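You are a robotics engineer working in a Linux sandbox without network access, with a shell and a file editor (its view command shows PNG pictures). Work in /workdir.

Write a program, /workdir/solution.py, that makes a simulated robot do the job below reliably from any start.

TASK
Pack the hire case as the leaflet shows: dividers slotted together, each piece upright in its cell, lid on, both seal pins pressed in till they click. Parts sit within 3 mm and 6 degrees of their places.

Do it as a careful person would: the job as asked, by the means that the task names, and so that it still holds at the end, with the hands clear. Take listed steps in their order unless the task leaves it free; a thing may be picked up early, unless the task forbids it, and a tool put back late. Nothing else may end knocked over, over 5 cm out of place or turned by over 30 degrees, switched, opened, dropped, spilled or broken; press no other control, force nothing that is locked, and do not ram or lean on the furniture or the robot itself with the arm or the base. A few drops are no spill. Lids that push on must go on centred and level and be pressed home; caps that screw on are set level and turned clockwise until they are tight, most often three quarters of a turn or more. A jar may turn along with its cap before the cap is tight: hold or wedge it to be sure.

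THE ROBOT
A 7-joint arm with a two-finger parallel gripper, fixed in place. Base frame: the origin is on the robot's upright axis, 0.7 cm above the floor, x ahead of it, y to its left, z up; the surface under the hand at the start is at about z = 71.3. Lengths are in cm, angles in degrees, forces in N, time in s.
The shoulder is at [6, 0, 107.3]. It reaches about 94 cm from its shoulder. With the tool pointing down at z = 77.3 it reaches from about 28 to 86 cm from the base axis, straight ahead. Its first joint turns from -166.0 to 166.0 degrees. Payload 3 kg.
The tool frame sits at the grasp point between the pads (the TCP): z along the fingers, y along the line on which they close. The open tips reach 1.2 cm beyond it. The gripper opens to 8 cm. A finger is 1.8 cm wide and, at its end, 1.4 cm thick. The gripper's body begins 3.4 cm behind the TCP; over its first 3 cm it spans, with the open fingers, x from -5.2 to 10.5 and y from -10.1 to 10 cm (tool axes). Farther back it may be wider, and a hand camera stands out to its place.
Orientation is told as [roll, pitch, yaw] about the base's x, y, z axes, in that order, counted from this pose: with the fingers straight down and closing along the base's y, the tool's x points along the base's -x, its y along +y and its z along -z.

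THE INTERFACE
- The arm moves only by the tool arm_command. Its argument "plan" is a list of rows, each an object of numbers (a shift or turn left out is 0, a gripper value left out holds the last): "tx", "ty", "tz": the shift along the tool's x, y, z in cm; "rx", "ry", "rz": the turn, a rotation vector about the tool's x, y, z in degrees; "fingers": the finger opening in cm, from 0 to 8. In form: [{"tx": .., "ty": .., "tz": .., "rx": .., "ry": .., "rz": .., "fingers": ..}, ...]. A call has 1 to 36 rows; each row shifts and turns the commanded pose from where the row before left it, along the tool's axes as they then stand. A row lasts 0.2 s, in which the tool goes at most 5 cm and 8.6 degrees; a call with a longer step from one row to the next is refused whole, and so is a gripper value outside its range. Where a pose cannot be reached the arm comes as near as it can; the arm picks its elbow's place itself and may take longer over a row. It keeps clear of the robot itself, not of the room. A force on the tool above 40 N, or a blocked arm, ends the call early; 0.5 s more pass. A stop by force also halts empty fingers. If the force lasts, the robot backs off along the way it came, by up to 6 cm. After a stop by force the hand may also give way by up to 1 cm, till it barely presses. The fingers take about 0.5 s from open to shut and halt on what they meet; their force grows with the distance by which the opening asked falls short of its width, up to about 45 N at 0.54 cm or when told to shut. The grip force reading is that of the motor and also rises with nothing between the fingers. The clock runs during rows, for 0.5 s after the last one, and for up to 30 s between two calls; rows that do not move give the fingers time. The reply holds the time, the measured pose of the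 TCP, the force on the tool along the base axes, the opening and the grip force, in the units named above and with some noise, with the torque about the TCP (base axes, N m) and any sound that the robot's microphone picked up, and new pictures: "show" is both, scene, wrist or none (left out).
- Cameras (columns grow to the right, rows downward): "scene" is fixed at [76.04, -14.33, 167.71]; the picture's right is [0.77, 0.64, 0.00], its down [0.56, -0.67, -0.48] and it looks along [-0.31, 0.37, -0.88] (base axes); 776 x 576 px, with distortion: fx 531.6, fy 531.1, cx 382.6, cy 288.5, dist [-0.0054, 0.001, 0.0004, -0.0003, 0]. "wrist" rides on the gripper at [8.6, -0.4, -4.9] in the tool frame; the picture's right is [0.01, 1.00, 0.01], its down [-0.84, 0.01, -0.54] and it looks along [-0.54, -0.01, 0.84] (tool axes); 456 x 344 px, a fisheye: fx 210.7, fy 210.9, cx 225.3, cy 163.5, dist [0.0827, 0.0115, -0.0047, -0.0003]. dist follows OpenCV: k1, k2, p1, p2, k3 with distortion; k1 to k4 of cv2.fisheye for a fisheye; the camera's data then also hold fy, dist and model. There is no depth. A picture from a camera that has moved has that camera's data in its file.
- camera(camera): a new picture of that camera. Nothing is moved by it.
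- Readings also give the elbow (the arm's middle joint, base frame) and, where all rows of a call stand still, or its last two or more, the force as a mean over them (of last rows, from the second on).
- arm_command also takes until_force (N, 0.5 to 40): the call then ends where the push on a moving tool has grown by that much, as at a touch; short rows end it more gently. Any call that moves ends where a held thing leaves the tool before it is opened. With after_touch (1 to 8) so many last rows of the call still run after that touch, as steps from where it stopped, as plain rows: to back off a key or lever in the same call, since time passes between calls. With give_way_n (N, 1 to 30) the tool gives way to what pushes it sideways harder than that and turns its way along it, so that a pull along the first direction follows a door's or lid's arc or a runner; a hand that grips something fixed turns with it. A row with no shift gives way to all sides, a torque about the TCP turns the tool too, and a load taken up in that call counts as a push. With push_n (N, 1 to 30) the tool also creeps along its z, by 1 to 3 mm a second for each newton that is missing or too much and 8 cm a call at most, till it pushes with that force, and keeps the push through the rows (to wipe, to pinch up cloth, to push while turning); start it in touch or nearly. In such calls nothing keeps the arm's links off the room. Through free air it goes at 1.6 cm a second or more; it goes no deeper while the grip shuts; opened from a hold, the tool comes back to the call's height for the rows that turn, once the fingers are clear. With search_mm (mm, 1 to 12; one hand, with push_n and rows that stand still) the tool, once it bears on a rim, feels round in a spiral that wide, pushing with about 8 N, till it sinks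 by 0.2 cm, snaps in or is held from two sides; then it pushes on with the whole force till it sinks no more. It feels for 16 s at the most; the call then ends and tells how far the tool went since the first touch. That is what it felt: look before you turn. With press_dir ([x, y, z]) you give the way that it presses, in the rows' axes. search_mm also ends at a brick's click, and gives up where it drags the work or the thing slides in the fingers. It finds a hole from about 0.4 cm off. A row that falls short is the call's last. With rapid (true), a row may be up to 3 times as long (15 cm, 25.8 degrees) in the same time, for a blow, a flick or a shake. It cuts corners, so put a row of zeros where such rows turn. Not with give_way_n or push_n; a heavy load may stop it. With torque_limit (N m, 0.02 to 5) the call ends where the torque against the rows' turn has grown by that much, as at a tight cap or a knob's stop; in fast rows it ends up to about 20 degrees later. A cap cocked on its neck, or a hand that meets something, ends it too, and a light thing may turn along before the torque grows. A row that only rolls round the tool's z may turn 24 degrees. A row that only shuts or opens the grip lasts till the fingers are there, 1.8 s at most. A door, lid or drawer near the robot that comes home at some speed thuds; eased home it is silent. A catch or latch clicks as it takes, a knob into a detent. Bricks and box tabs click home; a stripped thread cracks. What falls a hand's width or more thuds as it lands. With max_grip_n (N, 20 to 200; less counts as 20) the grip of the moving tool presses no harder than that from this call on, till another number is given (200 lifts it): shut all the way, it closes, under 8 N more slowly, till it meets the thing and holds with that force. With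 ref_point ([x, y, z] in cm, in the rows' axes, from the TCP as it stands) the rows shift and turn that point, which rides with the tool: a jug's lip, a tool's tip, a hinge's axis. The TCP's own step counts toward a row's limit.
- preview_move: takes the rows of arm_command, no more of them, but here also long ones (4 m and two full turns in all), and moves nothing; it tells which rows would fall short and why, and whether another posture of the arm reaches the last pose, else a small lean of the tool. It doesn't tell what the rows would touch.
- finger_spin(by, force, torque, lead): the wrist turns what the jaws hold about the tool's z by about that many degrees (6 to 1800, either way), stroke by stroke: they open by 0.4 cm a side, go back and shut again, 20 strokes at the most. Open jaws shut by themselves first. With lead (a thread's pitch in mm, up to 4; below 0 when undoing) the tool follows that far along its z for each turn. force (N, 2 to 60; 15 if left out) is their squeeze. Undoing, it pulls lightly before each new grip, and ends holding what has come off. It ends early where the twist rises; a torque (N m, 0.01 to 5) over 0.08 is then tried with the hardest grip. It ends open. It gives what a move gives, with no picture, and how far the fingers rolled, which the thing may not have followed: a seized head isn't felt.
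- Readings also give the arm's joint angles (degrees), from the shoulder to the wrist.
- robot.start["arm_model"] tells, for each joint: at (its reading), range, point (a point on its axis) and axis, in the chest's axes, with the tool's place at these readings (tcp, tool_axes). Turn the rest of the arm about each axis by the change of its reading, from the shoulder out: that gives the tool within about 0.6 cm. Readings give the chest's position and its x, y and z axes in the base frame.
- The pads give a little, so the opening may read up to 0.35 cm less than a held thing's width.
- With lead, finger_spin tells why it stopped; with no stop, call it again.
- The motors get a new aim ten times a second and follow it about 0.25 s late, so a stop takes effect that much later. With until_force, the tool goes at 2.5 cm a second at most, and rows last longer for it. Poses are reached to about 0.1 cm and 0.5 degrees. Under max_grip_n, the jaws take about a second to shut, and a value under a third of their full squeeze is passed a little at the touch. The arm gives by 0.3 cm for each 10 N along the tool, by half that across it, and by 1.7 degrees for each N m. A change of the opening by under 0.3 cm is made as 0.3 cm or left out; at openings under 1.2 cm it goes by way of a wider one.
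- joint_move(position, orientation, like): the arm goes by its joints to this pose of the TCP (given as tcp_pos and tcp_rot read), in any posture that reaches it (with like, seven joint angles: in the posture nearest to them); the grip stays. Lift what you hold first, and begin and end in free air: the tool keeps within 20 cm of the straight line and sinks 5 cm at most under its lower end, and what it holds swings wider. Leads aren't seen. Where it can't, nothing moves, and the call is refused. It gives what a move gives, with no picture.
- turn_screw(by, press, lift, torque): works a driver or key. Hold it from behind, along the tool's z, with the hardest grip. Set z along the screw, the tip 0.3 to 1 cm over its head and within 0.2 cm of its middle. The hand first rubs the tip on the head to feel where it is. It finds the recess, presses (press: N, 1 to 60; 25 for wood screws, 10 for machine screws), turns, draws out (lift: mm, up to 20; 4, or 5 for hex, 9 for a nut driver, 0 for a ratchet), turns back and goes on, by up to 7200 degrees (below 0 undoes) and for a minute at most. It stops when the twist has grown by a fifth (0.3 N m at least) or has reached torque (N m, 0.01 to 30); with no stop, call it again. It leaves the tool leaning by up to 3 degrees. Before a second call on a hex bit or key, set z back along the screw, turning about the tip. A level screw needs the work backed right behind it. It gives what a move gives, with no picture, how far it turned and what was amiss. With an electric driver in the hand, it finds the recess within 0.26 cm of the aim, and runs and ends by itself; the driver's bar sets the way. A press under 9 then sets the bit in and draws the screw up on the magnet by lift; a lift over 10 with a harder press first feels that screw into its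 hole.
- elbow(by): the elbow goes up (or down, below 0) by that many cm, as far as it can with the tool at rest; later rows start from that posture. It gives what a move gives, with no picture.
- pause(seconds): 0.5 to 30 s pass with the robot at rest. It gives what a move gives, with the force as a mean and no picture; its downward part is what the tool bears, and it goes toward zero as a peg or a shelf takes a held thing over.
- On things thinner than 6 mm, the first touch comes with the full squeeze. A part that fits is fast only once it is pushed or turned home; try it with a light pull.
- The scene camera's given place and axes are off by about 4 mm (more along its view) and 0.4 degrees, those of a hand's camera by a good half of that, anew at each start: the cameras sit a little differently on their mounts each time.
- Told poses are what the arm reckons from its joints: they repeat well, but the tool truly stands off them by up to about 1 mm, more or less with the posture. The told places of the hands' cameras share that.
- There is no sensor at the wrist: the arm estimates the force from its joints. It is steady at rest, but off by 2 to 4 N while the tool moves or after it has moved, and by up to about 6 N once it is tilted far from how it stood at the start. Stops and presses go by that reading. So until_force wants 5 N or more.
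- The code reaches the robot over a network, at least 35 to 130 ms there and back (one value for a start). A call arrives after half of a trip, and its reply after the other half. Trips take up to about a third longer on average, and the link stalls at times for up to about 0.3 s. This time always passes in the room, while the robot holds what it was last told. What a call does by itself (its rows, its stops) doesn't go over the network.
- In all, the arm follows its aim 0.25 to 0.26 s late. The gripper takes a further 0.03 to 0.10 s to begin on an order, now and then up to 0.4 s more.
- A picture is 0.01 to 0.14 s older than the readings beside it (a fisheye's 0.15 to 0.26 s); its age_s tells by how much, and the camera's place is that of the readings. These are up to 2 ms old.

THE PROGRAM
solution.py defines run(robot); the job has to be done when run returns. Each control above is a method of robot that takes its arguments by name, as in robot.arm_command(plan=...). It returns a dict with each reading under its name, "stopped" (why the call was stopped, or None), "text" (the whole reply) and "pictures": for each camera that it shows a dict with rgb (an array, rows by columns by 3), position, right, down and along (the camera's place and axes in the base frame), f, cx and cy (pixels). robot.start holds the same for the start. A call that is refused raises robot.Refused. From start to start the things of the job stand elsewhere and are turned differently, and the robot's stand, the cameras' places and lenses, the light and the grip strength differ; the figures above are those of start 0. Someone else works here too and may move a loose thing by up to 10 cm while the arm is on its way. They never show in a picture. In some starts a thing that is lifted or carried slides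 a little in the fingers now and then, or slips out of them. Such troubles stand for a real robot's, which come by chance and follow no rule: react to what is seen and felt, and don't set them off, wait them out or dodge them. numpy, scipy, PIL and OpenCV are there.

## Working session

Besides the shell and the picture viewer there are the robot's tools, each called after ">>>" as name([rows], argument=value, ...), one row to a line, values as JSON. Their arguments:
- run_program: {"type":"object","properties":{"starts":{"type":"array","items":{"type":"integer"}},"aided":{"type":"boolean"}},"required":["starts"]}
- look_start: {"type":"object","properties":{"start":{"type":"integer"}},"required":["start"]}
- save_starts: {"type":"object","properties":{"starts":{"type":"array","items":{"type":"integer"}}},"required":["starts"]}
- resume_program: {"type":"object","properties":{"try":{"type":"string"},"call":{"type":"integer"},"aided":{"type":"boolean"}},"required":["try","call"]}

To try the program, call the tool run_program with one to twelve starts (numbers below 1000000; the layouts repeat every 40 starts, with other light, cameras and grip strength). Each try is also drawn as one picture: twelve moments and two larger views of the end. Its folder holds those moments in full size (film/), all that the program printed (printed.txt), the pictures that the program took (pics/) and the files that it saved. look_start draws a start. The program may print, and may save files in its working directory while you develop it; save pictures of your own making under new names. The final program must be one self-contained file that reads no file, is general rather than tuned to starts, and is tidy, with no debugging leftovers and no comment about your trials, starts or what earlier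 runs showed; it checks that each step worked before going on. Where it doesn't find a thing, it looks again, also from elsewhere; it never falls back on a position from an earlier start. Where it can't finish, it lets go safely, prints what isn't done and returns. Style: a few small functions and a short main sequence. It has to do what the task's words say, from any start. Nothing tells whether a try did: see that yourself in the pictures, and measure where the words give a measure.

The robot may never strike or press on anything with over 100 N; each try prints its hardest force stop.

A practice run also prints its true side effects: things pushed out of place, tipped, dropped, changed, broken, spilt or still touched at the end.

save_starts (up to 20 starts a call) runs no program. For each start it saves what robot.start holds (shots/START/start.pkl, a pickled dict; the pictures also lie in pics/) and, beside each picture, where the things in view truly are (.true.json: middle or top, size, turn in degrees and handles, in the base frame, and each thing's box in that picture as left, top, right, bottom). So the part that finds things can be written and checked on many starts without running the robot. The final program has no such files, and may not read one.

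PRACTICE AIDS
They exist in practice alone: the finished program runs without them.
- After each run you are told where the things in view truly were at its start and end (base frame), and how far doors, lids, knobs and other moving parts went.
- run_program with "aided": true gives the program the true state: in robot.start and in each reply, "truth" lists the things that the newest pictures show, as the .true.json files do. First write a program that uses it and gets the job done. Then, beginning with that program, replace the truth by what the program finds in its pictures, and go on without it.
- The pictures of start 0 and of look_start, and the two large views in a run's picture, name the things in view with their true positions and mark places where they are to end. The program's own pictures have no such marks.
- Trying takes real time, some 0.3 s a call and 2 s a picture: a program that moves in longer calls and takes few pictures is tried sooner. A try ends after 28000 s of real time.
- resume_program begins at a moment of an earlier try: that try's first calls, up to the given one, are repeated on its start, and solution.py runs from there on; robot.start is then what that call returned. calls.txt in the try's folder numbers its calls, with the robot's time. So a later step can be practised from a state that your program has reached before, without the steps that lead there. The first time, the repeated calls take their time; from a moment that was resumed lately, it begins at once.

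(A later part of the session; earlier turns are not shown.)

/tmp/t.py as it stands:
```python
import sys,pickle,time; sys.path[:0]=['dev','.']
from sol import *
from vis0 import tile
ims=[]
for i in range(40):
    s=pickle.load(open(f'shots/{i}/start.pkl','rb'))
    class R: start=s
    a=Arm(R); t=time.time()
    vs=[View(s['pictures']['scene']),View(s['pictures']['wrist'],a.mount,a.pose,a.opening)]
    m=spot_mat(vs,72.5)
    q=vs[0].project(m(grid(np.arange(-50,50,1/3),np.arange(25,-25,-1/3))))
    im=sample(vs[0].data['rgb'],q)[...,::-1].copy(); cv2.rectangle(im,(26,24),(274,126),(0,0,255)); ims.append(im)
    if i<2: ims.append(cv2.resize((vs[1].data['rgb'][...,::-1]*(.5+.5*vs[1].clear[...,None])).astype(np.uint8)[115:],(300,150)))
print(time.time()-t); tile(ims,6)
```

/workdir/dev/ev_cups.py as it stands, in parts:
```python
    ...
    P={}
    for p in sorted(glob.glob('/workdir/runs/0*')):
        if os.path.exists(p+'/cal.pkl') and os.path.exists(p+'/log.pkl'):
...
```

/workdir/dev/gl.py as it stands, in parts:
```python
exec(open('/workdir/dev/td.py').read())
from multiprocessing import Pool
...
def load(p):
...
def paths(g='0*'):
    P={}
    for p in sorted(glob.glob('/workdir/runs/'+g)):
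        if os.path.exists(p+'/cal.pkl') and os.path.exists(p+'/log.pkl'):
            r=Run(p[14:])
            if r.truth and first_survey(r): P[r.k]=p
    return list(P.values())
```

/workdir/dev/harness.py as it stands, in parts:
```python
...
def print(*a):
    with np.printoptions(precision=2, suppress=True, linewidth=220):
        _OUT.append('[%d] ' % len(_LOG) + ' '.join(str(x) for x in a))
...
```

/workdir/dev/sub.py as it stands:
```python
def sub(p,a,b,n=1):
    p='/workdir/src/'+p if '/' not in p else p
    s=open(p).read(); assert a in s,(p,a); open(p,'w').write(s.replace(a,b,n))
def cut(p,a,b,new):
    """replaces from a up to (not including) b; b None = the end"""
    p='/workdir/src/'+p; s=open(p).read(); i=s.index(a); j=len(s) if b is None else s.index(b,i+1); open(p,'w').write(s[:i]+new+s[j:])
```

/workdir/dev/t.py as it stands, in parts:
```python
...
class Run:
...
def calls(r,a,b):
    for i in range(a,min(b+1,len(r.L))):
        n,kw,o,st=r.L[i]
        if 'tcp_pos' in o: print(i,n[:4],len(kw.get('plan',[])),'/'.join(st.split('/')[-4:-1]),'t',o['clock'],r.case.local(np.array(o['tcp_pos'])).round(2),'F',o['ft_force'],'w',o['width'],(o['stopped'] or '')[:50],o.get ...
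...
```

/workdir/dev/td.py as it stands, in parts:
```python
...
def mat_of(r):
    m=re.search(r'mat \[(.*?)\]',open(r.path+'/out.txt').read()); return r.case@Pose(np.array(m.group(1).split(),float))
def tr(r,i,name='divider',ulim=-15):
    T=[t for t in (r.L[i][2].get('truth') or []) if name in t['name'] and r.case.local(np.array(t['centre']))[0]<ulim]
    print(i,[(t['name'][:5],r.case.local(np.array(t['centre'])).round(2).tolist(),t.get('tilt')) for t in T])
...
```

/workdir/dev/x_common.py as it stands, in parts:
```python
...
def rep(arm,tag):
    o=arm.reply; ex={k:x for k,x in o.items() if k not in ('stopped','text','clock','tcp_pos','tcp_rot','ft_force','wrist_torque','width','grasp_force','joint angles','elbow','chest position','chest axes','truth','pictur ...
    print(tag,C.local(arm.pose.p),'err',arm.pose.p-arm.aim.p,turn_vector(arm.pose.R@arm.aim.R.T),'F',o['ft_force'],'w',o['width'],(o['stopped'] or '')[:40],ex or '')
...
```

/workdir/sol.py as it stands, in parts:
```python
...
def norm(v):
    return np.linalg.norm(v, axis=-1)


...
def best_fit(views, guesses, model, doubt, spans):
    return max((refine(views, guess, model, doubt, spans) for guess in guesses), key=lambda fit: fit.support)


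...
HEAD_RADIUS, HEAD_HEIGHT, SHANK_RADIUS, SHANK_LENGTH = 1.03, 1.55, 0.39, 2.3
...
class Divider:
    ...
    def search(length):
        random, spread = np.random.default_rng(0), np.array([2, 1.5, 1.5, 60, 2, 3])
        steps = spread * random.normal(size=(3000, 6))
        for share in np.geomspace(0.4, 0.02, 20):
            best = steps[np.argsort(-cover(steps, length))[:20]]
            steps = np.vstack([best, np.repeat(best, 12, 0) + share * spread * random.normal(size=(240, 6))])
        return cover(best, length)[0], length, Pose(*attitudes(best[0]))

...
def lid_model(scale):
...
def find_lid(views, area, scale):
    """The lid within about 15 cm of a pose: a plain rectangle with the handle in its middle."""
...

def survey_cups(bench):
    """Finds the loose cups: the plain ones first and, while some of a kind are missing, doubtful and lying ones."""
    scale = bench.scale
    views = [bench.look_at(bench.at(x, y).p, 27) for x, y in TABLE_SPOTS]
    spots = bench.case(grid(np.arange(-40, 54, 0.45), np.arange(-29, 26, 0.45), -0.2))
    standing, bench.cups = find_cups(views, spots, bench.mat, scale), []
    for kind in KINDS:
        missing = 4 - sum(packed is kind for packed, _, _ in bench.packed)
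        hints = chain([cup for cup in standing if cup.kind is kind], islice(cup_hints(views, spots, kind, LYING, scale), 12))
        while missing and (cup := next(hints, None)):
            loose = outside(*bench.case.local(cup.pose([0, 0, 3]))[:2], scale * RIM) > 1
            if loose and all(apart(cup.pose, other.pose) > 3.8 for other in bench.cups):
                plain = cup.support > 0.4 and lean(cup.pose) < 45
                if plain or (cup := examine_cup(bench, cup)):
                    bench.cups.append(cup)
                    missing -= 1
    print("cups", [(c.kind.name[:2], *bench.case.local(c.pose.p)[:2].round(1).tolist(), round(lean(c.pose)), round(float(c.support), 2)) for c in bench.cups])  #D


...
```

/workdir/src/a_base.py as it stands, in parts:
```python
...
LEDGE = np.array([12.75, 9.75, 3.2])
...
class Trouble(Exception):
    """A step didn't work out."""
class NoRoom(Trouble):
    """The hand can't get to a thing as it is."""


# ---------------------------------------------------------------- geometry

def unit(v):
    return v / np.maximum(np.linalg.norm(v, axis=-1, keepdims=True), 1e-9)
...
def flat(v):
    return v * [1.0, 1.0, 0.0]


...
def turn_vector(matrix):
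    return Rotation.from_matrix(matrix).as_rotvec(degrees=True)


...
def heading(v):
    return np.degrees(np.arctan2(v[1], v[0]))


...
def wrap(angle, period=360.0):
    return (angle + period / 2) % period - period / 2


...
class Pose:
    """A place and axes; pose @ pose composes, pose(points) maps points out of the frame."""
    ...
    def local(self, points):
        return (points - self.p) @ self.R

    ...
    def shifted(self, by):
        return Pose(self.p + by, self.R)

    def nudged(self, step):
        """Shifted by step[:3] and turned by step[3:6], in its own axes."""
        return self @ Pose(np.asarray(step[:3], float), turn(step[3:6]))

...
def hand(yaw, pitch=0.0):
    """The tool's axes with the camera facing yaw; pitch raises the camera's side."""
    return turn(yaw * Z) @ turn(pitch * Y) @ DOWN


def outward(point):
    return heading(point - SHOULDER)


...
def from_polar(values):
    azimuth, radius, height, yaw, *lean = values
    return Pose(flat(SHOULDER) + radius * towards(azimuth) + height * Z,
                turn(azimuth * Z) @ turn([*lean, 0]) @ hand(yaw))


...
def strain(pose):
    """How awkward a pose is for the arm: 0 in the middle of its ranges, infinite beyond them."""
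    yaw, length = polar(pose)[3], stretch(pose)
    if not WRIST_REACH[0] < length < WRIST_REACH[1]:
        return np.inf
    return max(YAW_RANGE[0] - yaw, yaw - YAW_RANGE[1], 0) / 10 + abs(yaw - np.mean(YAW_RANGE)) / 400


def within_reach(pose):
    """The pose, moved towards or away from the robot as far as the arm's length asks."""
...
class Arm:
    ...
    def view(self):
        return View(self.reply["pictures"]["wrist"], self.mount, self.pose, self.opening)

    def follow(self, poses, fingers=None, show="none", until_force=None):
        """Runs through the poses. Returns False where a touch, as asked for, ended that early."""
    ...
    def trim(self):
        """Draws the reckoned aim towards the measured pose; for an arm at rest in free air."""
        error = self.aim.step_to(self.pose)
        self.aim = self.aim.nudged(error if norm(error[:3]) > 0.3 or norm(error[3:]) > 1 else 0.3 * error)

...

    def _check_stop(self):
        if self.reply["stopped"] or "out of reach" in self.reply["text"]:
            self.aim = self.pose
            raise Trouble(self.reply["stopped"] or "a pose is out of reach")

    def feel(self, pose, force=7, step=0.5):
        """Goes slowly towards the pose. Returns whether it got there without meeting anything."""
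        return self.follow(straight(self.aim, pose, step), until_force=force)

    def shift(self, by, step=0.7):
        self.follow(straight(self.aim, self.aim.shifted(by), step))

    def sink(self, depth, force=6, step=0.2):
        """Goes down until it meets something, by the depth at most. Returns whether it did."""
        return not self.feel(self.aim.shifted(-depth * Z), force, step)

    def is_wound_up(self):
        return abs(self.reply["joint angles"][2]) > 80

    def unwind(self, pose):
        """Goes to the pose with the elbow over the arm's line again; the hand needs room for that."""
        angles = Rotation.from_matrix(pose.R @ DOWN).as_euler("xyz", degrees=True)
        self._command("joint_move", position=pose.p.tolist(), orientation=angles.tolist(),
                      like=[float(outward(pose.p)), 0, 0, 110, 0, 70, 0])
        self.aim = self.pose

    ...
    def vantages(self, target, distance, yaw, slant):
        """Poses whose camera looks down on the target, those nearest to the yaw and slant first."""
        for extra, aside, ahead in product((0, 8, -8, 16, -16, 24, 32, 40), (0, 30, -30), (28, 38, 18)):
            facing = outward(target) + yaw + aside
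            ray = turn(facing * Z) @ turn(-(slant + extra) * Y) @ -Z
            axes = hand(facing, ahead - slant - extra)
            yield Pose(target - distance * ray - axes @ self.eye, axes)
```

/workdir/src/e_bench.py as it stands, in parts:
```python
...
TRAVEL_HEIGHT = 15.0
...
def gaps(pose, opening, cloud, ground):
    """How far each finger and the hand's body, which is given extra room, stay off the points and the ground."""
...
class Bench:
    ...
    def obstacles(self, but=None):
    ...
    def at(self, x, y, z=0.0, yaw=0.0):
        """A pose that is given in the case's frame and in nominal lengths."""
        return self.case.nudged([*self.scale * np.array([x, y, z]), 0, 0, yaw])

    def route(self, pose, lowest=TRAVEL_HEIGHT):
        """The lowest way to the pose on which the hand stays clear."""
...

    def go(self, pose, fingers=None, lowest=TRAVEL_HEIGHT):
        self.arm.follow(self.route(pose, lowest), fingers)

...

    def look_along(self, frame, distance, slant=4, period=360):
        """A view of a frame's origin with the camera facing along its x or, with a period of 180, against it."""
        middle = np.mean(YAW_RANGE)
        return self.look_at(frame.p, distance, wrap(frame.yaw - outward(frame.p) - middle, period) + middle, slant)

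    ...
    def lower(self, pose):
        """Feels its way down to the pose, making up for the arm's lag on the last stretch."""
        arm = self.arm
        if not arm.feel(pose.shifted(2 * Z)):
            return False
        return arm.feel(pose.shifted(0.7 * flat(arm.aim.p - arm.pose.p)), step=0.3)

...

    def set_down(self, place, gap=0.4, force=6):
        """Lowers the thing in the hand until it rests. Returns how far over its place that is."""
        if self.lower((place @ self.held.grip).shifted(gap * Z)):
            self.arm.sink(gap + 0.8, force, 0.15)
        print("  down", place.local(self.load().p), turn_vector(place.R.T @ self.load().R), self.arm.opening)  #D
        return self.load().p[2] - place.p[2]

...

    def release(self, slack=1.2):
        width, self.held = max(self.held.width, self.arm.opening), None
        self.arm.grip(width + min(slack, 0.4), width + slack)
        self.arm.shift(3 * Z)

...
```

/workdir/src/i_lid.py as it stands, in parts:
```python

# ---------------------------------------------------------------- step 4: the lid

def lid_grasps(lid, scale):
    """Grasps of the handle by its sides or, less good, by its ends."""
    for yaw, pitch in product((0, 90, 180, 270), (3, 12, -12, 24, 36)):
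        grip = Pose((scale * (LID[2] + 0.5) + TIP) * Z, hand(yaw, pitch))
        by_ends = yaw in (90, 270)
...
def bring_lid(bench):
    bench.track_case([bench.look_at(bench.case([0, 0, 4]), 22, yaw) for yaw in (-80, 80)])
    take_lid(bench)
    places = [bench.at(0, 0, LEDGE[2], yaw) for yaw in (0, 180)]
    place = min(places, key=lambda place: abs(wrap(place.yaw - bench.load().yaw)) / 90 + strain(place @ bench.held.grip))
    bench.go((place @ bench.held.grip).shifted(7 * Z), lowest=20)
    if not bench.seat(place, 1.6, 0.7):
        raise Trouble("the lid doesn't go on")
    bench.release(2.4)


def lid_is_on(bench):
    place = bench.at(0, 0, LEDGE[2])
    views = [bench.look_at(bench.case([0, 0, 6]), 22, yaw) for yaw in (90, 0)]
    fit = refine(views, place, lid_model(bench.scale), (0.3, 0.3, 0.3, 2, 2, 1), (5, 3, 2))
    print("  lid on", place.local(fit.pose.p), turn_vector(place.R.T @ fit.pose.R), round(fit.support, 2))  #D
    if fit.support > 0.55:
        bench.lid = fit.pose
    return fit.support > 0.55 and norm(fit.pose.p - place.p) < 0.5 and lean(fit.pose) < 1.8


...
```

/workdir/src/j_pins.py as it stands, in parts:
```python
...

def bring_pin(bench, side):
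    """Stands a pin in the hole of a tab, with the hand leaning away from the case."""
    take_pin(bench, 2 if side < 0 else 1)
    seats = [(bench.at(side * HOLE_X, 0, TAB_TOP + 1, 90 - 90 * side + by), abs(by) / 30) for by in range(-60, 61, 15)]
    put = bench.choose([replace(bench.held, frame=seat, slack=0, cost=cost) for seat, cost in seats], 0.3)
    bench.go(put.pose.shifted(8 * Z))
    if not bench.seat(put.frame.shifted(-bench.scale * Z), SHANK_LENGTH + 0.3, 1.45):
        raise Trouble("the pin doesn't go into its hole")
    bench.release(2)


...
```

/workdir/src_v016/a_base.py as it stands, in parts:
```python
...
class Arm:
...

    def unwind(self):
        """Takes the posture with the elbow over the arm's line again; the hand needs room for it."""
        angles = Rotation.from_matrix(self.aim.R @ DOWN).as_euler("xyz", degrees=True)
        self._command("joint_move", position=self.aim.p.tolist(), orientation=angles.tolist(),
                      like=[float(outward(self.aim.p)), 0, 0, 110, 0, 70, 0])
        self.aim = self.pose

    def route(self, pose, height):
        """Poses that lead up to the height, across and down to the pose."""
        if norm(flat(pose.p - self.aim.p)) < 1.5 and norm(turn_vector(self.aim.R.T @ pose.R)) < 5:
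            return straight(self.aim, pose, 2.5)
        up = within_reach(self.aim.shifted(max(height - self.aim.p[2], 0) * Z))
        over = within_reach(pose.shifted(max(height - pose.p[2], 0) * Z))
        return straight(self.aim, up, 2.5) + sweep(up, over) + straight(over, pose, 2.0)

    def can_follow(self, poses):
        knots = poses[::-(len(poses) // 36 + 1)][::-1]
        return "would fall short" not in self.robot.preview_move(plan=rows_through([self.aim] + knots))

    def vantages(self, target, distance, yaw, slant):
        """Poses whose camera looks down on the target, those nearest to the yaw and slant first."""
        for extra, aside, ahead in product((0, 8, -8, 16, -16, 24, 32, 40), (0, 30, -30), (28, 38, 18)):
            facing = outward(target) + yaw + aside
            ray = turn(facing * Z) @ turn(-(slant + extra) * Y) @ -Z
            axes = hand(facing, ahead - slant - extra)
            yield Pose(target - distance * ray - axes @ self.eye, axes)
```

```bash
cd /workdir && cat > /tmp/x.py <<'E'
exec(open('/workdir/dev/td.py').read())
W=[]
for p in sorted(glob.glob('/workdir/runs/0*')):
    if not os.path.exists(p+'/log.pkl') or not os.path.exists(p+'/out.txt'): continue
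    L=pickle.load(open(p+'/log.pkl','rb')); txt=open(p+'/out.txt').read().splitlines()
    if not isinstance(L[0],tuple): continue
    for i,(n,kw,o,st) in enumerate(L):
        if o.get('stopped') and 'as much' not in o['stopped']:
            prev=[l for l in txt if l.startswith('[') and int(l[1:l.index(']')])<=i and 'grasp' in l]
            print(p[14:],i,'/'.join(st.split('/')[-5:-1]),o['stopped'][:70],[round(x.get('fingers',-1),2) for x in kw.get('plan',[])[:7]] if 'grip' in st else '',o['width'],o['grasp_force'],prev[-1][:90] if prev else '')
        if 'pinch_divider/take/close_on' in st: W.append((o['width'],o['grasp_force']))
W=np.array(W); print(len(W),np.percentile(W,[0,5,25,50,75,95,100],axis=0).T)
E
python3 /tmp/x.py | cut -c1-330
```

```text
008_start0 28 look stopped in row 4: the force on the tool passed its limit at 91 N (the   1.88 45.1 
012_start0 24 slot_divider/take_divider/take/grip stopped in row 2: the force on the tool passed its limit at 105 N (the [0.0, -1, -1] 0.23 45.1 [21] divider 23.4 grasp [0.   0.   3.12] 0.7 [78.17 45.82 75.16 56.78  0.   -0.  ] relook 
012_start3 194 pack_cups/persist/pack_cup/look_from stopped in row 4: the held thing left the tool; the commanded pose is   0.0 20.6 [189] shot glass [20.71 -1.61  0.  ] 0 grasp [25.66 53.34 77.83 49.34  0.   -0.  ] 7.4 rel
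015_start19 233 take_cup/take/close_on/grip stopped in row 7: the force on the tool passed its limit at 40 N (the  [6.61, 6.01, 5.41, 4.81, 4.81, 4.81, 1.8] 4.37 31.0 [231] shot glass [21.12  0.29  0.  ] 0 grasp [60. 39.  0. -0.] 2.6 relook [-0.01  0.02] 0.
015_start6 136 bring_cup/take_cup/shift/follow stopped in row 3: the held thing left the tool; the commanded pose is   1.8 0.1 [133] votive glass [ 42.14 -16.73  -0.32] 11 grasp [54. 49.  7.  9.] 2.6 relook [-0.05  0.
015_start6 316 persist/bring_cup/look_from/follow stopped in row 5: the held thing left the tool; the commanded pose is   1.8 0.1 [311] sauce pot [28.95 13.74 -0.28] 12 grasp [71. 51. -5. 11.] 2.6 relook [0.01 0.02] 0.58
016_start21 163 persist/bring_cup/look_from/follow stopped in row 4: the held thing left the tool; the commanded pose is   1.79 0.0 [158] votive glass [  4.78 -17.03   0.  ] 0 grasp [50. 49.  0. -0.] 2.6 relook [ 0.02 -0.0
016_start21 438 persist/bring_pin/look_from/follow stopped in row 6: the held thing left the tool; the commanded pose is   0.74 0.0 [418]   grasp [ 0.5 -0.   0.6] [ 8.39 70.06 74.75 91.35  0.   -0.  ] 2.1 1.6 0.0
016_start21 454 lay_out_pin/move_pin/go/follow stopped in row 15: the held thing left the tool; the commanded pose is  0.8 0.1 [448]   grasp [0.5 0.  0.6] [  9.66  68.39  74.59 -10.57   0.    -0.  ] 2.1 1.6 0.0
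016_start23 389 take/lower/feel/follow stopped in row 5: the arm was blocked (forearm on something outside);   4.99 0.1 [374]   grasp [ 0.5  -0.01  0.57] [ 38.68  37.1   74.13 106.42   0.     0.  ] 2.0 1.6 0.0
016_start23 397 take/lower/feel/follow stopped in row 6: the arm was blocked (forearm on something outside);   4.99 0.1 [374]   grasp [ 0.5  -0.01  0.57] [ 38.68  37.1   74.13 106.42   0.     0.  ] 2.0 1.6 0.0
016_start23 406 take/lower/feel/follow stopped in row 2: the arm was blocked (forearm on something outside);   4.99 0.1 [374]   grasp [ 0.5  -0.01  0.57] [ 38.68  37.1   74.13 106.42   0.     0.  ] 2.0 1.6 0.0
016_start23 415 take/lower/feel/follow stopped in row 4: the arm was blocked (forearm on something outside);   4.99 0.0 [374]   grasp [ 0.5  -0.01  0.57] [ 38.68  37.1   74.13 106.42   0.     0.  ] 2.0 1.6 0.0
016_start27 219 persist/bring_cup/look_from/follow stopped in row 4: the held thing left the tool; the commanded pose is   3.04 0.1 [214] shot glass [ 39.83 -19.65  -0.21] 12 grasp [59. 52.  6. 10.] 2.6 relook [0.06 0.07] 
016_start27 463 persist/bring_pin/look_from/follow stopped in row 1: the held thing left the tool; the commanded pose is   0.9 0.1 [443]   grasp [0.5 0.  0.6] [ 10.72  58.22  74.72 -26.22   0.    -0.  ] 2.0 1.6 0.0
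016_start27 500 set_down/lower/feel/follow stopped in row 6: the held thing left the tool; the commanded pose is   0.96 0.0 [492]   grasp [0.5 0.  0.6] [ 11.4   57.97  74.69 134.21   0.    -0.  ] 2.0 1.6 0.0
016_start27 541 lay_out_pin/move_pin/go/follow stopped in row 12: the held thing left the tool; the commanded pose is  1.27 1.3 [535]   grasp [ 0.5 -0.   0.6] [ 11.38  57.92  74.71 -42.34   0.    -0.  ] 2.0 1.6 0.0
016_start3 112 <genexpr>/insert_divider/look_from/follow stopped in row 4: the held thing left the tool; the commanded pose is   0.0 20.3 [107] divider 17.4 grasp [0.   0.   3.38] 1.6 relook [ 0.04 -0.05  0.  ] 1.0
016_start37 49 <genexpr>/insert_divider/look_from/follow stopped in row 4: the held thing left the tool; the commanded pose is   0.0 17.2 [44] divider 23.4 grasp [1.75 0.   3.08] 0.75 relook [-0.02 -0.    0.  ] 0.98
020_start13 566 reach/lower/feel/follow stopped in row 7: the force on the tool passed its limit at 40 N (the   3.58 0.0 [565]   grasp [ 0.    0.   -0.03] [ 36.  45.  73.  54. -16.  12.] 2.0 1.6 3.0 relook [ 0. 
020_start16 319 lift/lift/feel/follow stopped in row 7: the held thing left the tool; the commanded pose is   1.73 0.1 [316] shot glass [ 25.24 -22.55  -0.04] 9 grasp [44. 46.  6. -6.] 2.6 relook [-0.01 -0.04]
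021_start13 145 raise_divider/let_go/go/follow stopped in row 5: the held thing left the tool; the commanded pose is   1.5 0.0 [49] divider 23.4 grasp [-1.68  0.    3.16] 0.75 relook [ 0.02 -0.01  0.  ] 0.98
021_start13 325 lift/lift/feel/follow stopped in row 3: the held thing left the tool; the commanded pose is   1.46 0.0 [49] divider 23.4 grasp [-1.68  0.    3.16] 0.75 relook [ 0.02 -0.01  0.  ] 0.98
021_start7 176 take_divider/raise_divider/shift/follow stopped in row 1: the held thing left the tool; the commanded pose is   3.81 13.5 [23] divider 23.4 grasp [8.96 0.   3.29] 1.6 relook [ 0.1  -0.05  0.  ] 0.97
024_start7 95 shove_divider/lower/feel/follow stopped in row 6: the force on the tool passed its limit at 84 N (the   0.0 0.0 
028_start16 92 take_cup/lift/feel/follow stopped in row 5: the force on the tool passed its limit at 40 N (the   4.37 23.4 [85] shot glass [40.21 -1.38 -0.29] 9 grasp [71. 44.  7.  6.] 2.6 relook [0.09 0.06] 0.49
029_start30 100 bring_cup/take_cup/lift/grip stopped in row 7: the force on the tool passed its limit at 40 N (the  [4.6, 5.0, 5.0, 5.0, 5.0, 5.0, 6.0] 5.94 0.1 [91] shot glass [40.82 10.03 -0.14] 13 grasp [ 82. 123. -22. -15.] 2.6 relook [-0.09 -0.06
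030_start2 467 reach/lower/feel/follow stopped in row 7: the force on the tool passed its limit at 40 N (the   3.59 0.0 [466]   grasp [ 0.5  -0.    0.65] [72. 32. 73.  9.  0.  0.] 2.0 1.6 2.0 relook [-0.   -0.0
030_start4 467 pick_pin/take/close_on/grip stopped in row 9: the arm was blocked (forearm on something outside);  [4.84, 4.24, 3.64, 3.64, 3.64, 3.32, 3.0] 1.48 16.7 [465]   grasp [ 0.69 -0.31  0.06] [ 47.  83.  74. 173.  -3. -28.] 3.6 1.6 5.9 relook [ 0. 
030_start8 187 persist/bring_cup/go/follow stopped in row 5: the held thing left the tool; the commanded pose is   1.68 0.0 [182] votive glass [ 42.49 -10.51  -0.6 ] 0 grasp [69. 46.  0. -0.] 2.6 relook [0.01 0.01]
030_start8 245 take_cup/lift/feel/follow stopped in row 6: the held thing left the tool; the commanded pose is   1.68 0.1 [242] votive glass [42.31 12.36 -0.6 ] 0 grasp [ 88. 156. -16. -37.] 2.6 relook [ 0.13 -0.
030_start8 406 persist/bring_cup/go/follow stopped in row 5: the held thing left the tool; the commanded pose is   1.68 0.1 [401] votive glass [35.61  8.01  0.  ] 0 grasp [ 81.  34.   8. -12.] 2.6 relook [ 0.   -0.
031_start16 454 reach/lower/feel/follow stopped in row 6: the force on the tool passed its limit at 40 N (the   5.37 0.2 [453]   grasp [ 0.5   0.   -0.36] [  2.  51.  74. -69.   0.  -0.] 3.7 1.6 3.5 relook [ 0. 
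031_start30 117 take_cup/lift/feel/follow stopped in row 4: the held thing left the tool; the commanded pose is   1.73 0.1 [110] shot glass [41.01 10.09 -0.38] 13 grasp [ 82. 124. -22. -15.] 2.6 relook [-0.19  0.1
032_start43 200 persist/bring_cup/go/follow stopped in row 5: the held thing left the tool; the commanded pose is   1.82 0.0 [195] votive glass [20.81  7.    0.  ] 0 grasp [61. 47.  0. -0.] 2.6 relook [-0.04 -0.05] 
032_start45 298 set_down/lower/feel/follow stopped in row 5: the held thing left the tool; the commanded pose is   1.77 0.2 [281] shot glass [19.62  1.82  0.  ] 0 grasp [67. 44.  0. -0.] 2.6 relook [0.   0.08] 0.46
032_start45 384 take_cup/lift/feel/follow stopped in row 7: the held thing left the tool; the commanded pose is   1.74 0.0 [378] sauce pot [ 39.48 -14.64   0.  ] 0 grasp [61. 51.  0. -0.] 2.6 relook [-0.02 -0.02] 
032_start45 454 set_down/lower/feel/follow stopped in row 7: the held thing left the tool; the commanded pose is   0.87 0.1 [447]   grasp [ 0.58 -0.03  0.61] [ 60.  51.  74.  -8.  -2. -12.] 2.5 1.6 4.6 relook [ 0. 
032_start45 475 persist/bring_pin/go/follow stopped in row 5: the held thing left the tool; the commanded pose is   1.29 0.0 [468]   grasp [0.6 0.  1.1] [ 18.  58.  74. 185.   4. -50.] 2.1 3.0 0 relook [0.   0.03 0.
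032_start45 498 put_aside/let_go/go/follow stopped in row 14: the held thing left the tool; the commanded pose is  0.78 0.0 [492]   grasp [0.77 0.   0.01] [ 18.  57.  74.  42. -30.  33.] 2.1 1.6 2 relook [-0.02  0.
032_start54 46 pinch_divider/take/close_on/grip stopped in row 5: the force on the tool passed its limit at 852 N (the [0.35, 0.35, 0.35, 0.03, 0.03, 0.03] 1.87 0.6 [43] divider 23.4 grasp [-1.69  0.    3.16] 1.0 relook [0.05 0.04 0.  ] 0.96
032_start54 64 examine_cup/look_at/look_from/follow stopped in row 12: the force on the tool passed its limit at 45 N (the  7.69 0.6 [43] divider 23.4 grasp [-1.69  0.    3.16] 1.0 relook [0.05 0.04 0.  ] 0.96
033_start55 502 bring_lid/take_lid/go/follow stopped in row 4: the held thing left the tool; the commanded pose is   0.31 0.1 [463] sauce pot [41.42  6.46 -0.2 ] 17 grasp [ 68. -63.  15.   9.] 2.6 relook [ 0.01 -0.03
033_start55 561 persist/bring_pin/go/follow stopped in row 12: the held thing left the tool; the commanded pose is  1.32 1.5 [556]   grasp [0.6 0.  1.1] [ 17.  49.  75.  31. -26.  43.] 2.1 3.0 0 relook [ 0.   -0.02 
033_start57 465 put_aside/let_go/go/follow stopped in row 3: the held thing left the tool; the commanded pose is   1.02 0.0 [456]   grasp [ 0.5  -0.    0.63] [45. 46. 75. 12.  0.  0.] 2.1 1.6 2.0 relook [ 0.   -0.0
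033_start58 527 persist/bring_pin/go/follow stopped in row 7: the held thing left the tool; the commanded pose is   0.94 0.0 [522]   grasp [0.6 0.  1.1] [-43.  48.  74.  45. -35.  36.] 2.0 3.0 0 relook [ 0.   -0.06 
033_start58 563 persist/bring_pin/go/follow stopped in row 5: the held thing left the tool; the commanded pose is   0.91 0.0 [558]   grasp [0.6 0.  1.1] [-46.  51.  74.  48. -37.  33.] 2.0 3.0 0 relook [ 0.   -0.05 
033_start68 193 persist/bring_cup/go/follow stopped in row 6: the held thing left the tool; the commanded pose is   1.75 0.0 [185] votive glass [42.41 10.51 -0.6 ] 0 grasp [76. 47.  0. -0.] 2.6 relook [-0.05 -0.  ] 
033_start68 555 set_down/lower/feel/follow stopped in row 14: the held thing left the tool; the commanded pose is  1.45 0.1 [545]   grasp [ 0.5   0.   -0.37] [ 67.  32.  74. -16.   0.  -0.] 3.8 1.6 3.5 relook [0.  
033_start94 505 reach/lower/feel/follow stopped in row 7: the force on the tool passed its limit at 40 N (the   3.09 0.1 [504]   grasp [0.5  0.01 0.58] [ 36.  32.  72. -16.  -0.   0.] 2.3 0.8 3.0 relook [ 0.    
036_start52 294 persist/bring_cup/go/follow stopped in row 8: the held thing left the tool; the commanded pose is   1.75 0.1 [289] shot glass [31.72 -0.68  0.  ] 0 grasp [76. 49.  0. -0.] 2.6 relook [-0.02 -0.02] 0.
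036_start70 105 pinch_divider/take/close_on/grip stopped in row 4: the force on the tool passed its limit at 42 N (the  [0.35, 0.35, 0.35, 0.03, 0.03, 0.03] 0.21 32.2 [102] divider 17.4 grasp [0.   0.   3.26] 1.0 relook [ 0.   -0.08  0.  ] 1.0
036_start74 266 persist/bring_cup/go/follow stopped in row 4: the held thing left the tool; the commanded pose is   1.79 0.0 [261] shot glass [22.24 -1.75  0.  ] 0 grasp [69. 49.  0. -0.] 2.6 relook [0.04 0.04] 0.6
036_start75 180 insert_divider/sink/feel/follow stopped in row 18: the force on the tool passed its limit at 40 N (the  0.31 40.4 [166] divider 17.4 grasp [0.74 0.   3.38] 1.6 relook [-0.04 -0.02  0.  ] 1.0
036_start76 102 <genexpr>/insert_divider/look_from/follow stopped in row 8: the held thing left the tool; the commanded pose is   0.0 24.1 [96] divider 17.4 grasp [1.28 0.   3.22] 1.6 relook [ 0.02 -0.    0.  ] 1.0
036_start78 305 take_cup/lift/feel/follow stopped in row 7: the held thing left the tool; the commanded pose is   1.75 0.0 [302] shot glass [35.96  8.67  0.  ] 0 grasp [76. 42.  0. -0.] 2.6 relook [-0.01  0.03] 0.
329 [[ 0.21  0.27  0.28  0.29  0.3   0.31  1.87]
 [ 0.6  21.3  26.5  35.   41.2  43.86 45.2 ]]
```

```bash
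cd /workdir && cat > /tmp/x.py <<'E'
exec(open('/workdir/dev/td.py').read())
import collections
W=collections.defaultdict(list)
for p in sorted(glob.glob('/workdir/runs/03*')):
    if not os.path.exists(p+'/log.pkl') or not os.path.exists(p+'/out.txt'): continue
    L=pickle.load(open(p+'/log.pkl','rb'))
    for i,(n,kw,o,st) in enumerate(L):
        if 'pinch_divider/take/close_on' in st:
            k=tuple(round(x['fingers'],2) for x in kw['plan']); dt=round(o['clock']-L[i-1][2]['clock'],1); W[k].append(dt)
            if o['stopped']: print(p,k,dt,L[i-1][2]['width'],o['text'][-420:])
for k,v in W.items(): print(k,sorted(collections.Counter(v).items()))
r=Run('032_start54'); calls(r,42,49)
for i in (42,)+tuple(j for j in r.idx if 46<j<56): tr(r,i,ulim=100)
r=Run('036_start70')
for i in (101,)+tuple(j for j in r.idx if 105<j<135)[-3:]: tr(r,i)
E
python3 /tmp/x.py | cut -c1-400
```

```text
/workdir/runs/032_start54 (0.35, 0.35, 0.35, 0.03, 0.03, 0.03) 1.4 0.97  21.1, 128.6, -31.7, 17.1, -41.2]
elbow: [21.2, 17.8, 130.1]
joints allow a turn about the tool's z of: [230.0, -190.0]
chest position: [0.02, 0.01, 107.3]
chest axes: [[1.0, 0.0, -0.0002], [0.0, 1.0, -0.0001], [0.0002, 0.0001, 1.0]]
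stops so far: 1, the hardest at 852 N
stopped in row 5: the force on the tool passed its limit at 852 N (the readings are from after the stop); the commanded pose is now the measured one
/workdir/runs/036_start70 (0.35, 0.35, 0.35, 0.03, 0.03, 0.03) 1.5 0.97 .2, 120.6, -15.6, 26.2, -43.3]
elbow: [14.5, 23.61, 128.29]
joints allow a turn about the tool's z of: [210.0, -190.0]
chest position: [-0.02, -0.03, 107.29]
chest axes: [[1.0, 0.0, 0.0001], [0.0, 1.0, 0.0003], [-0.0001, -0.0003, 1.0]]
stops so far: 1, the hardest at 42 N
stopped in row 4: the force on the tool passed its limit at 42 N (the readings are from after the stop); the commanded pose is now the measured one
(0.35, 0.35, 0.35, 0.03, 0.03, 0.03) [(1.4, 1), (1.5, 1), (1.7, 5), (1.8, 22), (1.9, 11), (2.0, 22), (2.1, 8), (2.2, 27), (2.3, 13), (2.4, 6), (2.5, 1), (2.7, 1)]
(0.95, 0.35, 0.35, 0.35, 0.03, 0.03, 0.03) [(1.9, 2), (2.0, 15), (2.1, 11), (2.2, 11), (2.3, 15), (2.4, 14), (2.5, 7), (2.6, 9), (2.7, 6), (2.8, 8), (2.9, 2), (3.0, 9), (3.1, 4), (3.3, 1)]
42 arm_ 6 look_at/look_from/follow t 160.9 [-35.53 -11.18  13.72] F [-1.3, 1.0, 0.3] w 8.0   P
43 arm_ 9 pinch_divider/go/follow t 163.3 [-31.44  -8.91   8.73] F [0.0, -0.2, 0.6] w 0.97   
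44 arm_ 8 lower/feel/follow t 165.5 [-31.43  -8.89   5.1 ] F [0.2, 0.2, 1.3] w 0.97   
45 arm_ 7 lower/feel/follow t 167.4 [-31.43  -8.92   3.13] F [-0.4, 0.1, 0.8] w 0.97   
46 arm_ 6 take/close_on/grip t 168.8 [-33.57  -5.6    6.71] F [-0.8, 4.4, 4.7] w 1.87 stopped in row 5: the force on the tool passed its  
47 arm_ 7 let_go/go/follow t 170.8 [-31.55  -8.58  12.36] F [-1.2, 0.4, -1.5] w 1.89   
48 arm_ 12 lower/feel/follow t 173.2 [-31.51  -8.5    9.22] F [-0.4, 1.2, -1.6] w 1.89 stopped in row 9: the force on the tool changed by  
49 arm_ 4 let_go/release/grip t 175.1 [-31.52  -8.48   9.18] F [-1.1, 0.0, -1.2] w 2.58   
42 [('long ', [-29.91, -12.36, 1.86], 0), ('long ', [-29.82, -8.88, 1.86], 0), ('short', [-29.84, -19.02, 1.86], 0), ('short', [-28.67, -16.59, 1.86], 0), ('short', [-29.86, -13.99, 1.86], 0)]
52 [('long ', [-31.63, -8.38, 1.86], 0), ('long ', [-31.37, -5.17, 1.46], 42), ('short', [-31.94, -14.71, 1.86], 0), ('short', [-30.56, -12.2, 1.86], 0), ('short', [-31.61, -9.58, 1.86], 0)]
53 [('long ', [-31.63, -8.38, 1.86], 0), ('long ', [-31.37, -5.17, 1.46], 42), ('short', [-31.94, -14.71, 1.86], 0), ('short', [-30.56, -12.2, 1.86], 0), ('short', [-31.61, -9.58, 1.86], 0)]
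54 [('long ', [-31.63, -8.38, 1.86], 0), ('long ', [-31.37, -5.17, 1.46], 42), ('short', [-31.94, -14.71, 1.86], 0), ('short', [-30.56, -12.2, 1.86], 0), ('short', [-31.61, -9.58, 1.86], 0)]
55 [('long ', [-31.63, -8.38, 1.86], 0), ('long ', [-31.37, -5.17, 1.46], 42), ('short', [-31.94, -14.71, 1.86], 0), ('short', [-30.56, -12.2, 1.86], 0), ('short', [-31.61, -9.58, 1.86], 0)]
101 [('short', [-30.61, -19.54, 1.87], 0), ('short', [-30.56, -16.91, 1.87], 0), ('short', [-30.52, -14.29, 1.87], 0)]
132 [('short', [-30.61, -19.54, 1.87], 0), ('short', [-30.56, -16.91, 1.87], 0), ('short', [-30.49, -12.44, 1.37], 90)]
133 [('short', [-30.61, -19.54, 1.87], 0), ('short', [-30.56, -16.91, 1.87], 0), ('short', [-30.49, -12.44, 1.37], 90)]
134 [('short', [-30.61, -19.54, 1.87], 0), ('short', [-30.56, -16.91, 1.87], 0), ('short', [-30.49, -12.44, 1.37], 90)]
```

```bash
cd /workdir && cat > /tmp/e.py <<'E'
exec(open('/workdir/dev/sub.py').read())
sub('a_base.py','''    """The hand can't get to a thing as it is."""
''','''    """The hand can't get to a thing as it is."""


class OutOfReach(Trouble):
    """The arm can't follow a move in its present posture."""
''')
cut('a_base.py','    def _check_stop','    def feel','''    def _check_stop(self):
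        if self.reply["stopped"] or "out of reach" in self.reply["text"]:
            self.aim = self.pose
            raise Trouble(self.reply["stopped"]) if self.reply["stopped"] else OutOfReach("a pose is out of reach")

''')
cut('e_bench.py','    def go(self','    def look_along','''    def unwind(self):
        """Takes the hand up into the open, as far as the joints allow, and gives the arm its usual posture there."""
        in_the_open = from_polar([outward(self.mat.p), 42, self.mat.p[2] + 35, 0, 0, 0])
        for _ in range(6):
            with suppress(OutOfReach):
                self.arm.follow(self.arm.route(in_the_open, self.mat.p[2] + 26))
                break
        self.arm.unwind(in_the_open)
        print("  unwound", self.arm.reply["joint angles"])  #D

    def go(self, pose, fingers=None, lowest=TRAVEL_HEIGHT, show="none"):
        rest = [pose] * 2 * (show != "none")
        try:
            self.arm.follow(self.route(pose, lowest) + rest, fingers, show)
        except OutOfReach:
            self.unwind()
            self.arm.follow(self.route(pose, lowest) + rest, fingers, show)

    def look_from(self, pose, fingers=None):
        self.go(pose, fingers, show="wrist")
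        self.arm.trim()
        return self.arm.view()

    def look_at(self, target, distance, yaw=0, slant=4):
        """A view of the target, with the fingers out of the way; the yaw counts from the arm's heading."""
        cloud, fingers = self.obstacles(), None if self.held else 8
        if self.arm.is_wound_up() and not self.held:
            self.unwind()
        for pose in self.arm.vantages(target, distance, yaw, slant):
            if strain(pose) < 1.2 and gaps(pose, 8, cloud, self.mat.p[2] + 7).min() > 2:
                return self.look_from(pose, fingers)
        return self.look_from(within_reach(Pose(target + 28 * Z, hand(outward(target)))), fingers)

''')
cut('e_bench.py','    def set_down','    def release','''    def set_down(self, place, gap=0.4, force=6, beyond=0.8):
        """Lowers the thing in the hand until it rests. Returns how far over its place that is."""
        if self.lower((place @ self.held.grip).shifted(gap * Z)):
            self.arm.sink(gap + beyond, force, 0.15)
        print("  down", place.local(self.load().p), turn_vector(place.R.T @ self.load().R), self.arm.opening)  #D
        return self.load().p[2] - place.p[2]

    def seat(self, place, tolerance):
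        """Lowers the thing in the hand into a close fit, trying a little to each side. Returns whether it went in."""
        for aside in (0 * X, 0.2 * X, -0.2 * X, 0.2 * Y, -0.2 * Y):
            if self.set_down(place @ Pose(aside), gap=1.6, force=12, beyond=0.2) < tolerance:
                return True
            self.arm.shift(1.5 * Z)
        return False

''')
sub('i_lid.py','bench.seat(place, 1.6, 0.7)','bench.seat(place, 0.7)')
sub('j_pins.py','bench.seat(put.frame.shifted(-bench.scale * Z), SHANK_LENGTH + 0.3, 1.45)','bench.seat(put.frame, 0.45)')
sub('j_pins.py','''def bring_pin(bench, side):
    """Stands a pin in the hole of a tab, with the hand leaning away from the case."""
''','''def track_lid(bench):
    """Updates the closed case's pose by its lid."""
    place = bench.at(0, 0, LEDGE[2])
    views = [bench.look_at(bench.case([0, 0, 6]), distance, yaw) for distance, yaw in ((22, 90), (26, 0))]
    fit = best_fit(views, [place, find_lid(views, place, bench.scale).pose], lid_model(bench.scale), LID_DOUBT, (5, 3, 2))
    print("  lid at", place.local(fit.pose.p), round(wrap(fit.pose.yaw - place.yaw, 180), 2), round(fit.support, 2))  #D
    if fit.support < 0.45:
        raise Trouble("the closed case isn't to be seen")
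    bench.case = bench.case.nudged([*flat(place.local(fit.pose.p)), 0, 0, wrap(fit.pose.yaw - place.yaw, 180)])
    bench.lid = fit.pose


def bring_pin(bench, side):
    """Stands a pin in the hole of a tab, with the hand leaning away from the case."""
    track_lid(bench)
''')
sub('i_lid.py','(0.3, 0.3, 0.3, 2, 2, 1), (5, 3, 2))','LID_DOUBT, (5, 3, 2))')
sub('i_lid.py','''step 4: the lid

''','''step 4: the lid

LID_DOUBT = (0.3, 0.3, 0.3, 2, 2, 1)


''')
E
python3 /tmp/e.py; grep -h "lid on" runs/03[0-6]*/out.txt | sed 's/.*lid on//' | tr -d '[]' | python3 -c "
import sys,numpy as np
a=np.loadtxt(sys.stdin); print(len(a)); np.set_printoptions(precision=2,suppress=True); print(np.percentile(a,[0,5,25,50,75,95,100],axis=0))"; grep -h -B1 "lid on" runs/03[0-6]*/out.txt | grep down | sed 's/.*down//' | tr -d '[]' | awk '{print $3}' | sort -n | tr '\n' ' '
```

```text
46
[[-0.09 -0.11 -0.62 -2.97 -0.55 -0.22  0.23]
 [-0.07 -0.07 -0.54 -1.15 -0.34 -0.18  0.33]
 [-0.03 -0.03 -0.11 -0.72 -0.05 -0.04  0.78]
 [ 0.01  0.   -0.1   0.23  0.04  0.05  0.86]
 [ 0.05  0.02 -0.07  0.52  0.19  0.18  0.88]
 [ 0.09  0.06 -0.05  0.72  0.3   0.36  0.91]
 [ 0.11  0.09 -0.05  0.96  0.47  0.38  0.92]]
-0.15 -0.14 -0.12 -0.12 -0.11 -0.11 -0.11 -0.11 -0.11 -0.11 -0.1 -0.1 -0.1 -0.09 -0.09 -0.09 -0.09 -0.09 -0.09 -0.08 -0.08 -0.08 -0.08 -0.08 -0.08 -0.08 -0.08 -0.08 -0.07 -0.07 -0.07 -0.07 -0.06 -0.06 -0.05 -0.04 -0.04 -0.03 -0.03 -0.02 -0.01 0.01 
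```

```bash
cd /workdir && cat > /tmp/x.py <<'E'
import glob,re,numpy as np
A=[]
for p in sorted(glob.glob('/workdir/runs/0[23]*/out.txt')):
    L=open(p).read().splitlines(); lid=None; side=-1
    for a,b,c in zip(L,L[1:],L[2:]):
        if 'lid on' in a: lid=np.array(re.sub(r'[\[\]]',' ',a.split('lid on')[1]).split(),float)
        if lid is not None and 'pressed' in c and 'seen' in b and 'snap' in c:
            s=np.array(re.search(r'seen \[(.*?)\]',b).group(1).split(),float)[:2]*side
            A.append([*s,lid[0],lid[1]+side*14.65*np.radians(lid[5])]); side=1
A=np.array(A); A=A[abs(A[:,0])<.4]; print(len(A),A.std(0),np.std(A[:,:2]-A[:,2:],0),np.std(A[:,:2]-A[:,2:]/2,0))
E
python3 /tmp/x.py
```

```text
69 [0.11863556 0.10359592 0.04929113 0.05766006] [0.12775525 0.11915127] [0.12079112 0.10785824]
```

```bash
cd /workdir && cat > /tmp/e.py <<'E'
exec(open('/workdir/dev/sub.py').read())
sub('j_pins.py','''    bench.case = bench.case.nudged([*flat(place.local(fit.pose.p)), 0, 0, wrap(fit.pose.yaw - place.yaw, 180)])
    bench.lid = fit.pose
''','''    shift, yaw = flat(place.local(fit.pose.p)), wrap(fit.pose.yaw - place.yaw, 180)
    if norm(shift) > 0.16 or abs(yaw) > 0.6:
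        bench.case, bench.lid = bench.case.nudged([*shift, 0, 0, yaw]), fit.pose
''')
sub('j_pins.py','''"""Updates the closed case's pose by its lid."""''','''"""Updates the closed case's pose where its lid shows that it has moved."""''')
E
python3 /tmp/e.py; dev/mk.sh dev/harness.py; cp sol.py /tmp/sol_old.py
cat > dev/ds.py <<'E'
# builds the index of survey / examine / relook episodes with the truth
exec(open('/workdir/dev/td.py').read())
D=[]
for p in sorted(glob.glob('/workdir/runs/0*')):
    if not (os.path.exists(p+'/cal.pkl') and os.path.exists(p+'/log.pkl')): continue
    r=Run(p[14:])
    if not any(l[2].get('truth') for l in r.L): continue
    def kind(j):
        st=r.L[j][3]
        return 'ex' if 'examine_cup' in st and 'look_along' not in st else 'end' if 'examine_cup' in st else 'sv' if 'survey_cups' in st else 'pk' if 'pick_cup/look_from' in st else None
    G=[]
    for j in r.idx:
        k=kind(j)
        if G and G[-1][0]==k and len(G[-1][1])<{'ex':3,'sv':7,'pk':1,'end':2,None:999}[k]: G[-1][1].append(j)
        else: G.append((k,[j]))
    for n,(k,ids) in enumerate(G):
        if k in (None,'end'): continue
        T={}
        for j in ids:
            for t in r.L[j][2].get('truth') or []:
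                if 'glass' in t['name'] or 'pot' in t['name']:
                    for q in [q for q in T if norm(np.subtract(q,t['centre']))<1]: del T[q]
                    T[tuple(t['centre'])]={a:t[a] for a in ('name','centre','yaw','tilt')}
        D.append(dict(run=p[14:],k=k,ids=ids,T=list(T.values()),ends=G[n+1][1] if n+1<len(G) and G[n+1][0]=='end' else []))
pickle.dump(D,open('/tmp/ds.pkl','wb'))
import collections
print(collections.Counter((d['k'],len(d['ids'])) for d in D))
for d in D:
    if d['k']=='sv':
        odd=[(t['name'][:2],t['tilt']) for t in d['T'] if t['tilt']>30 and 'shot' in t['name']]
        if odd: print(d['run'],d['ids'][0],odd,end='; ')
E
python3 dev/ds.py
```

```text
Counter({('pk', 1): 671, ('ex', 3): 537, ('sv', 7): 196, ('sv', 6): 182, ('ex', 1): 1, ('ex', 2): 1})
017_start1 112 [('sh', 86)]; 017_start13 88 [('sh', 86)]; 017_start15 98 [('sh', 88)]; 017_start17 131 [('sh', 86)]; 017_start18 131 [('sh', 88)]; 017_start2 112 [('sh', 86)]; 017_start25 93 [('sh', 88)]; 017_start7 79 [('sh', 87)]; 020_start16 324 [('sh', 88)]; 020_start16 351 [('sh', 88)]; 020_start16 404 [('sh', 88)]; 020_start16 430 [('sh', 88)]; 020_start16 456 [('sh', 88)]; 028_start30 120 [('sh', 86)]; 028_start30 154 [('sh', 86)]; 028_start30 207 [('sh', 86)]; 028_start30 267 [('sh', 86)]; 028_start30 309 [('sh', 86)]; 029_start25 125 [('sh', 86)]; 029_start25 172 [('sh', 86)]; 029_start30 109 [('sh', 88)]; 029_start30 162 [('sh', 88)]; 029_start30 206 [('sh', 88)]; 029_start30 250 [('sh', 88)]; 029_start30 294 [('sh', 88)]; 031_start16 129 [('sh', 88)]; 031_start16 194 [('sh', 88)]; 031_start16 253 [('sh', 88)]; 036_start52 299 [('sh', 88)]; 
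```

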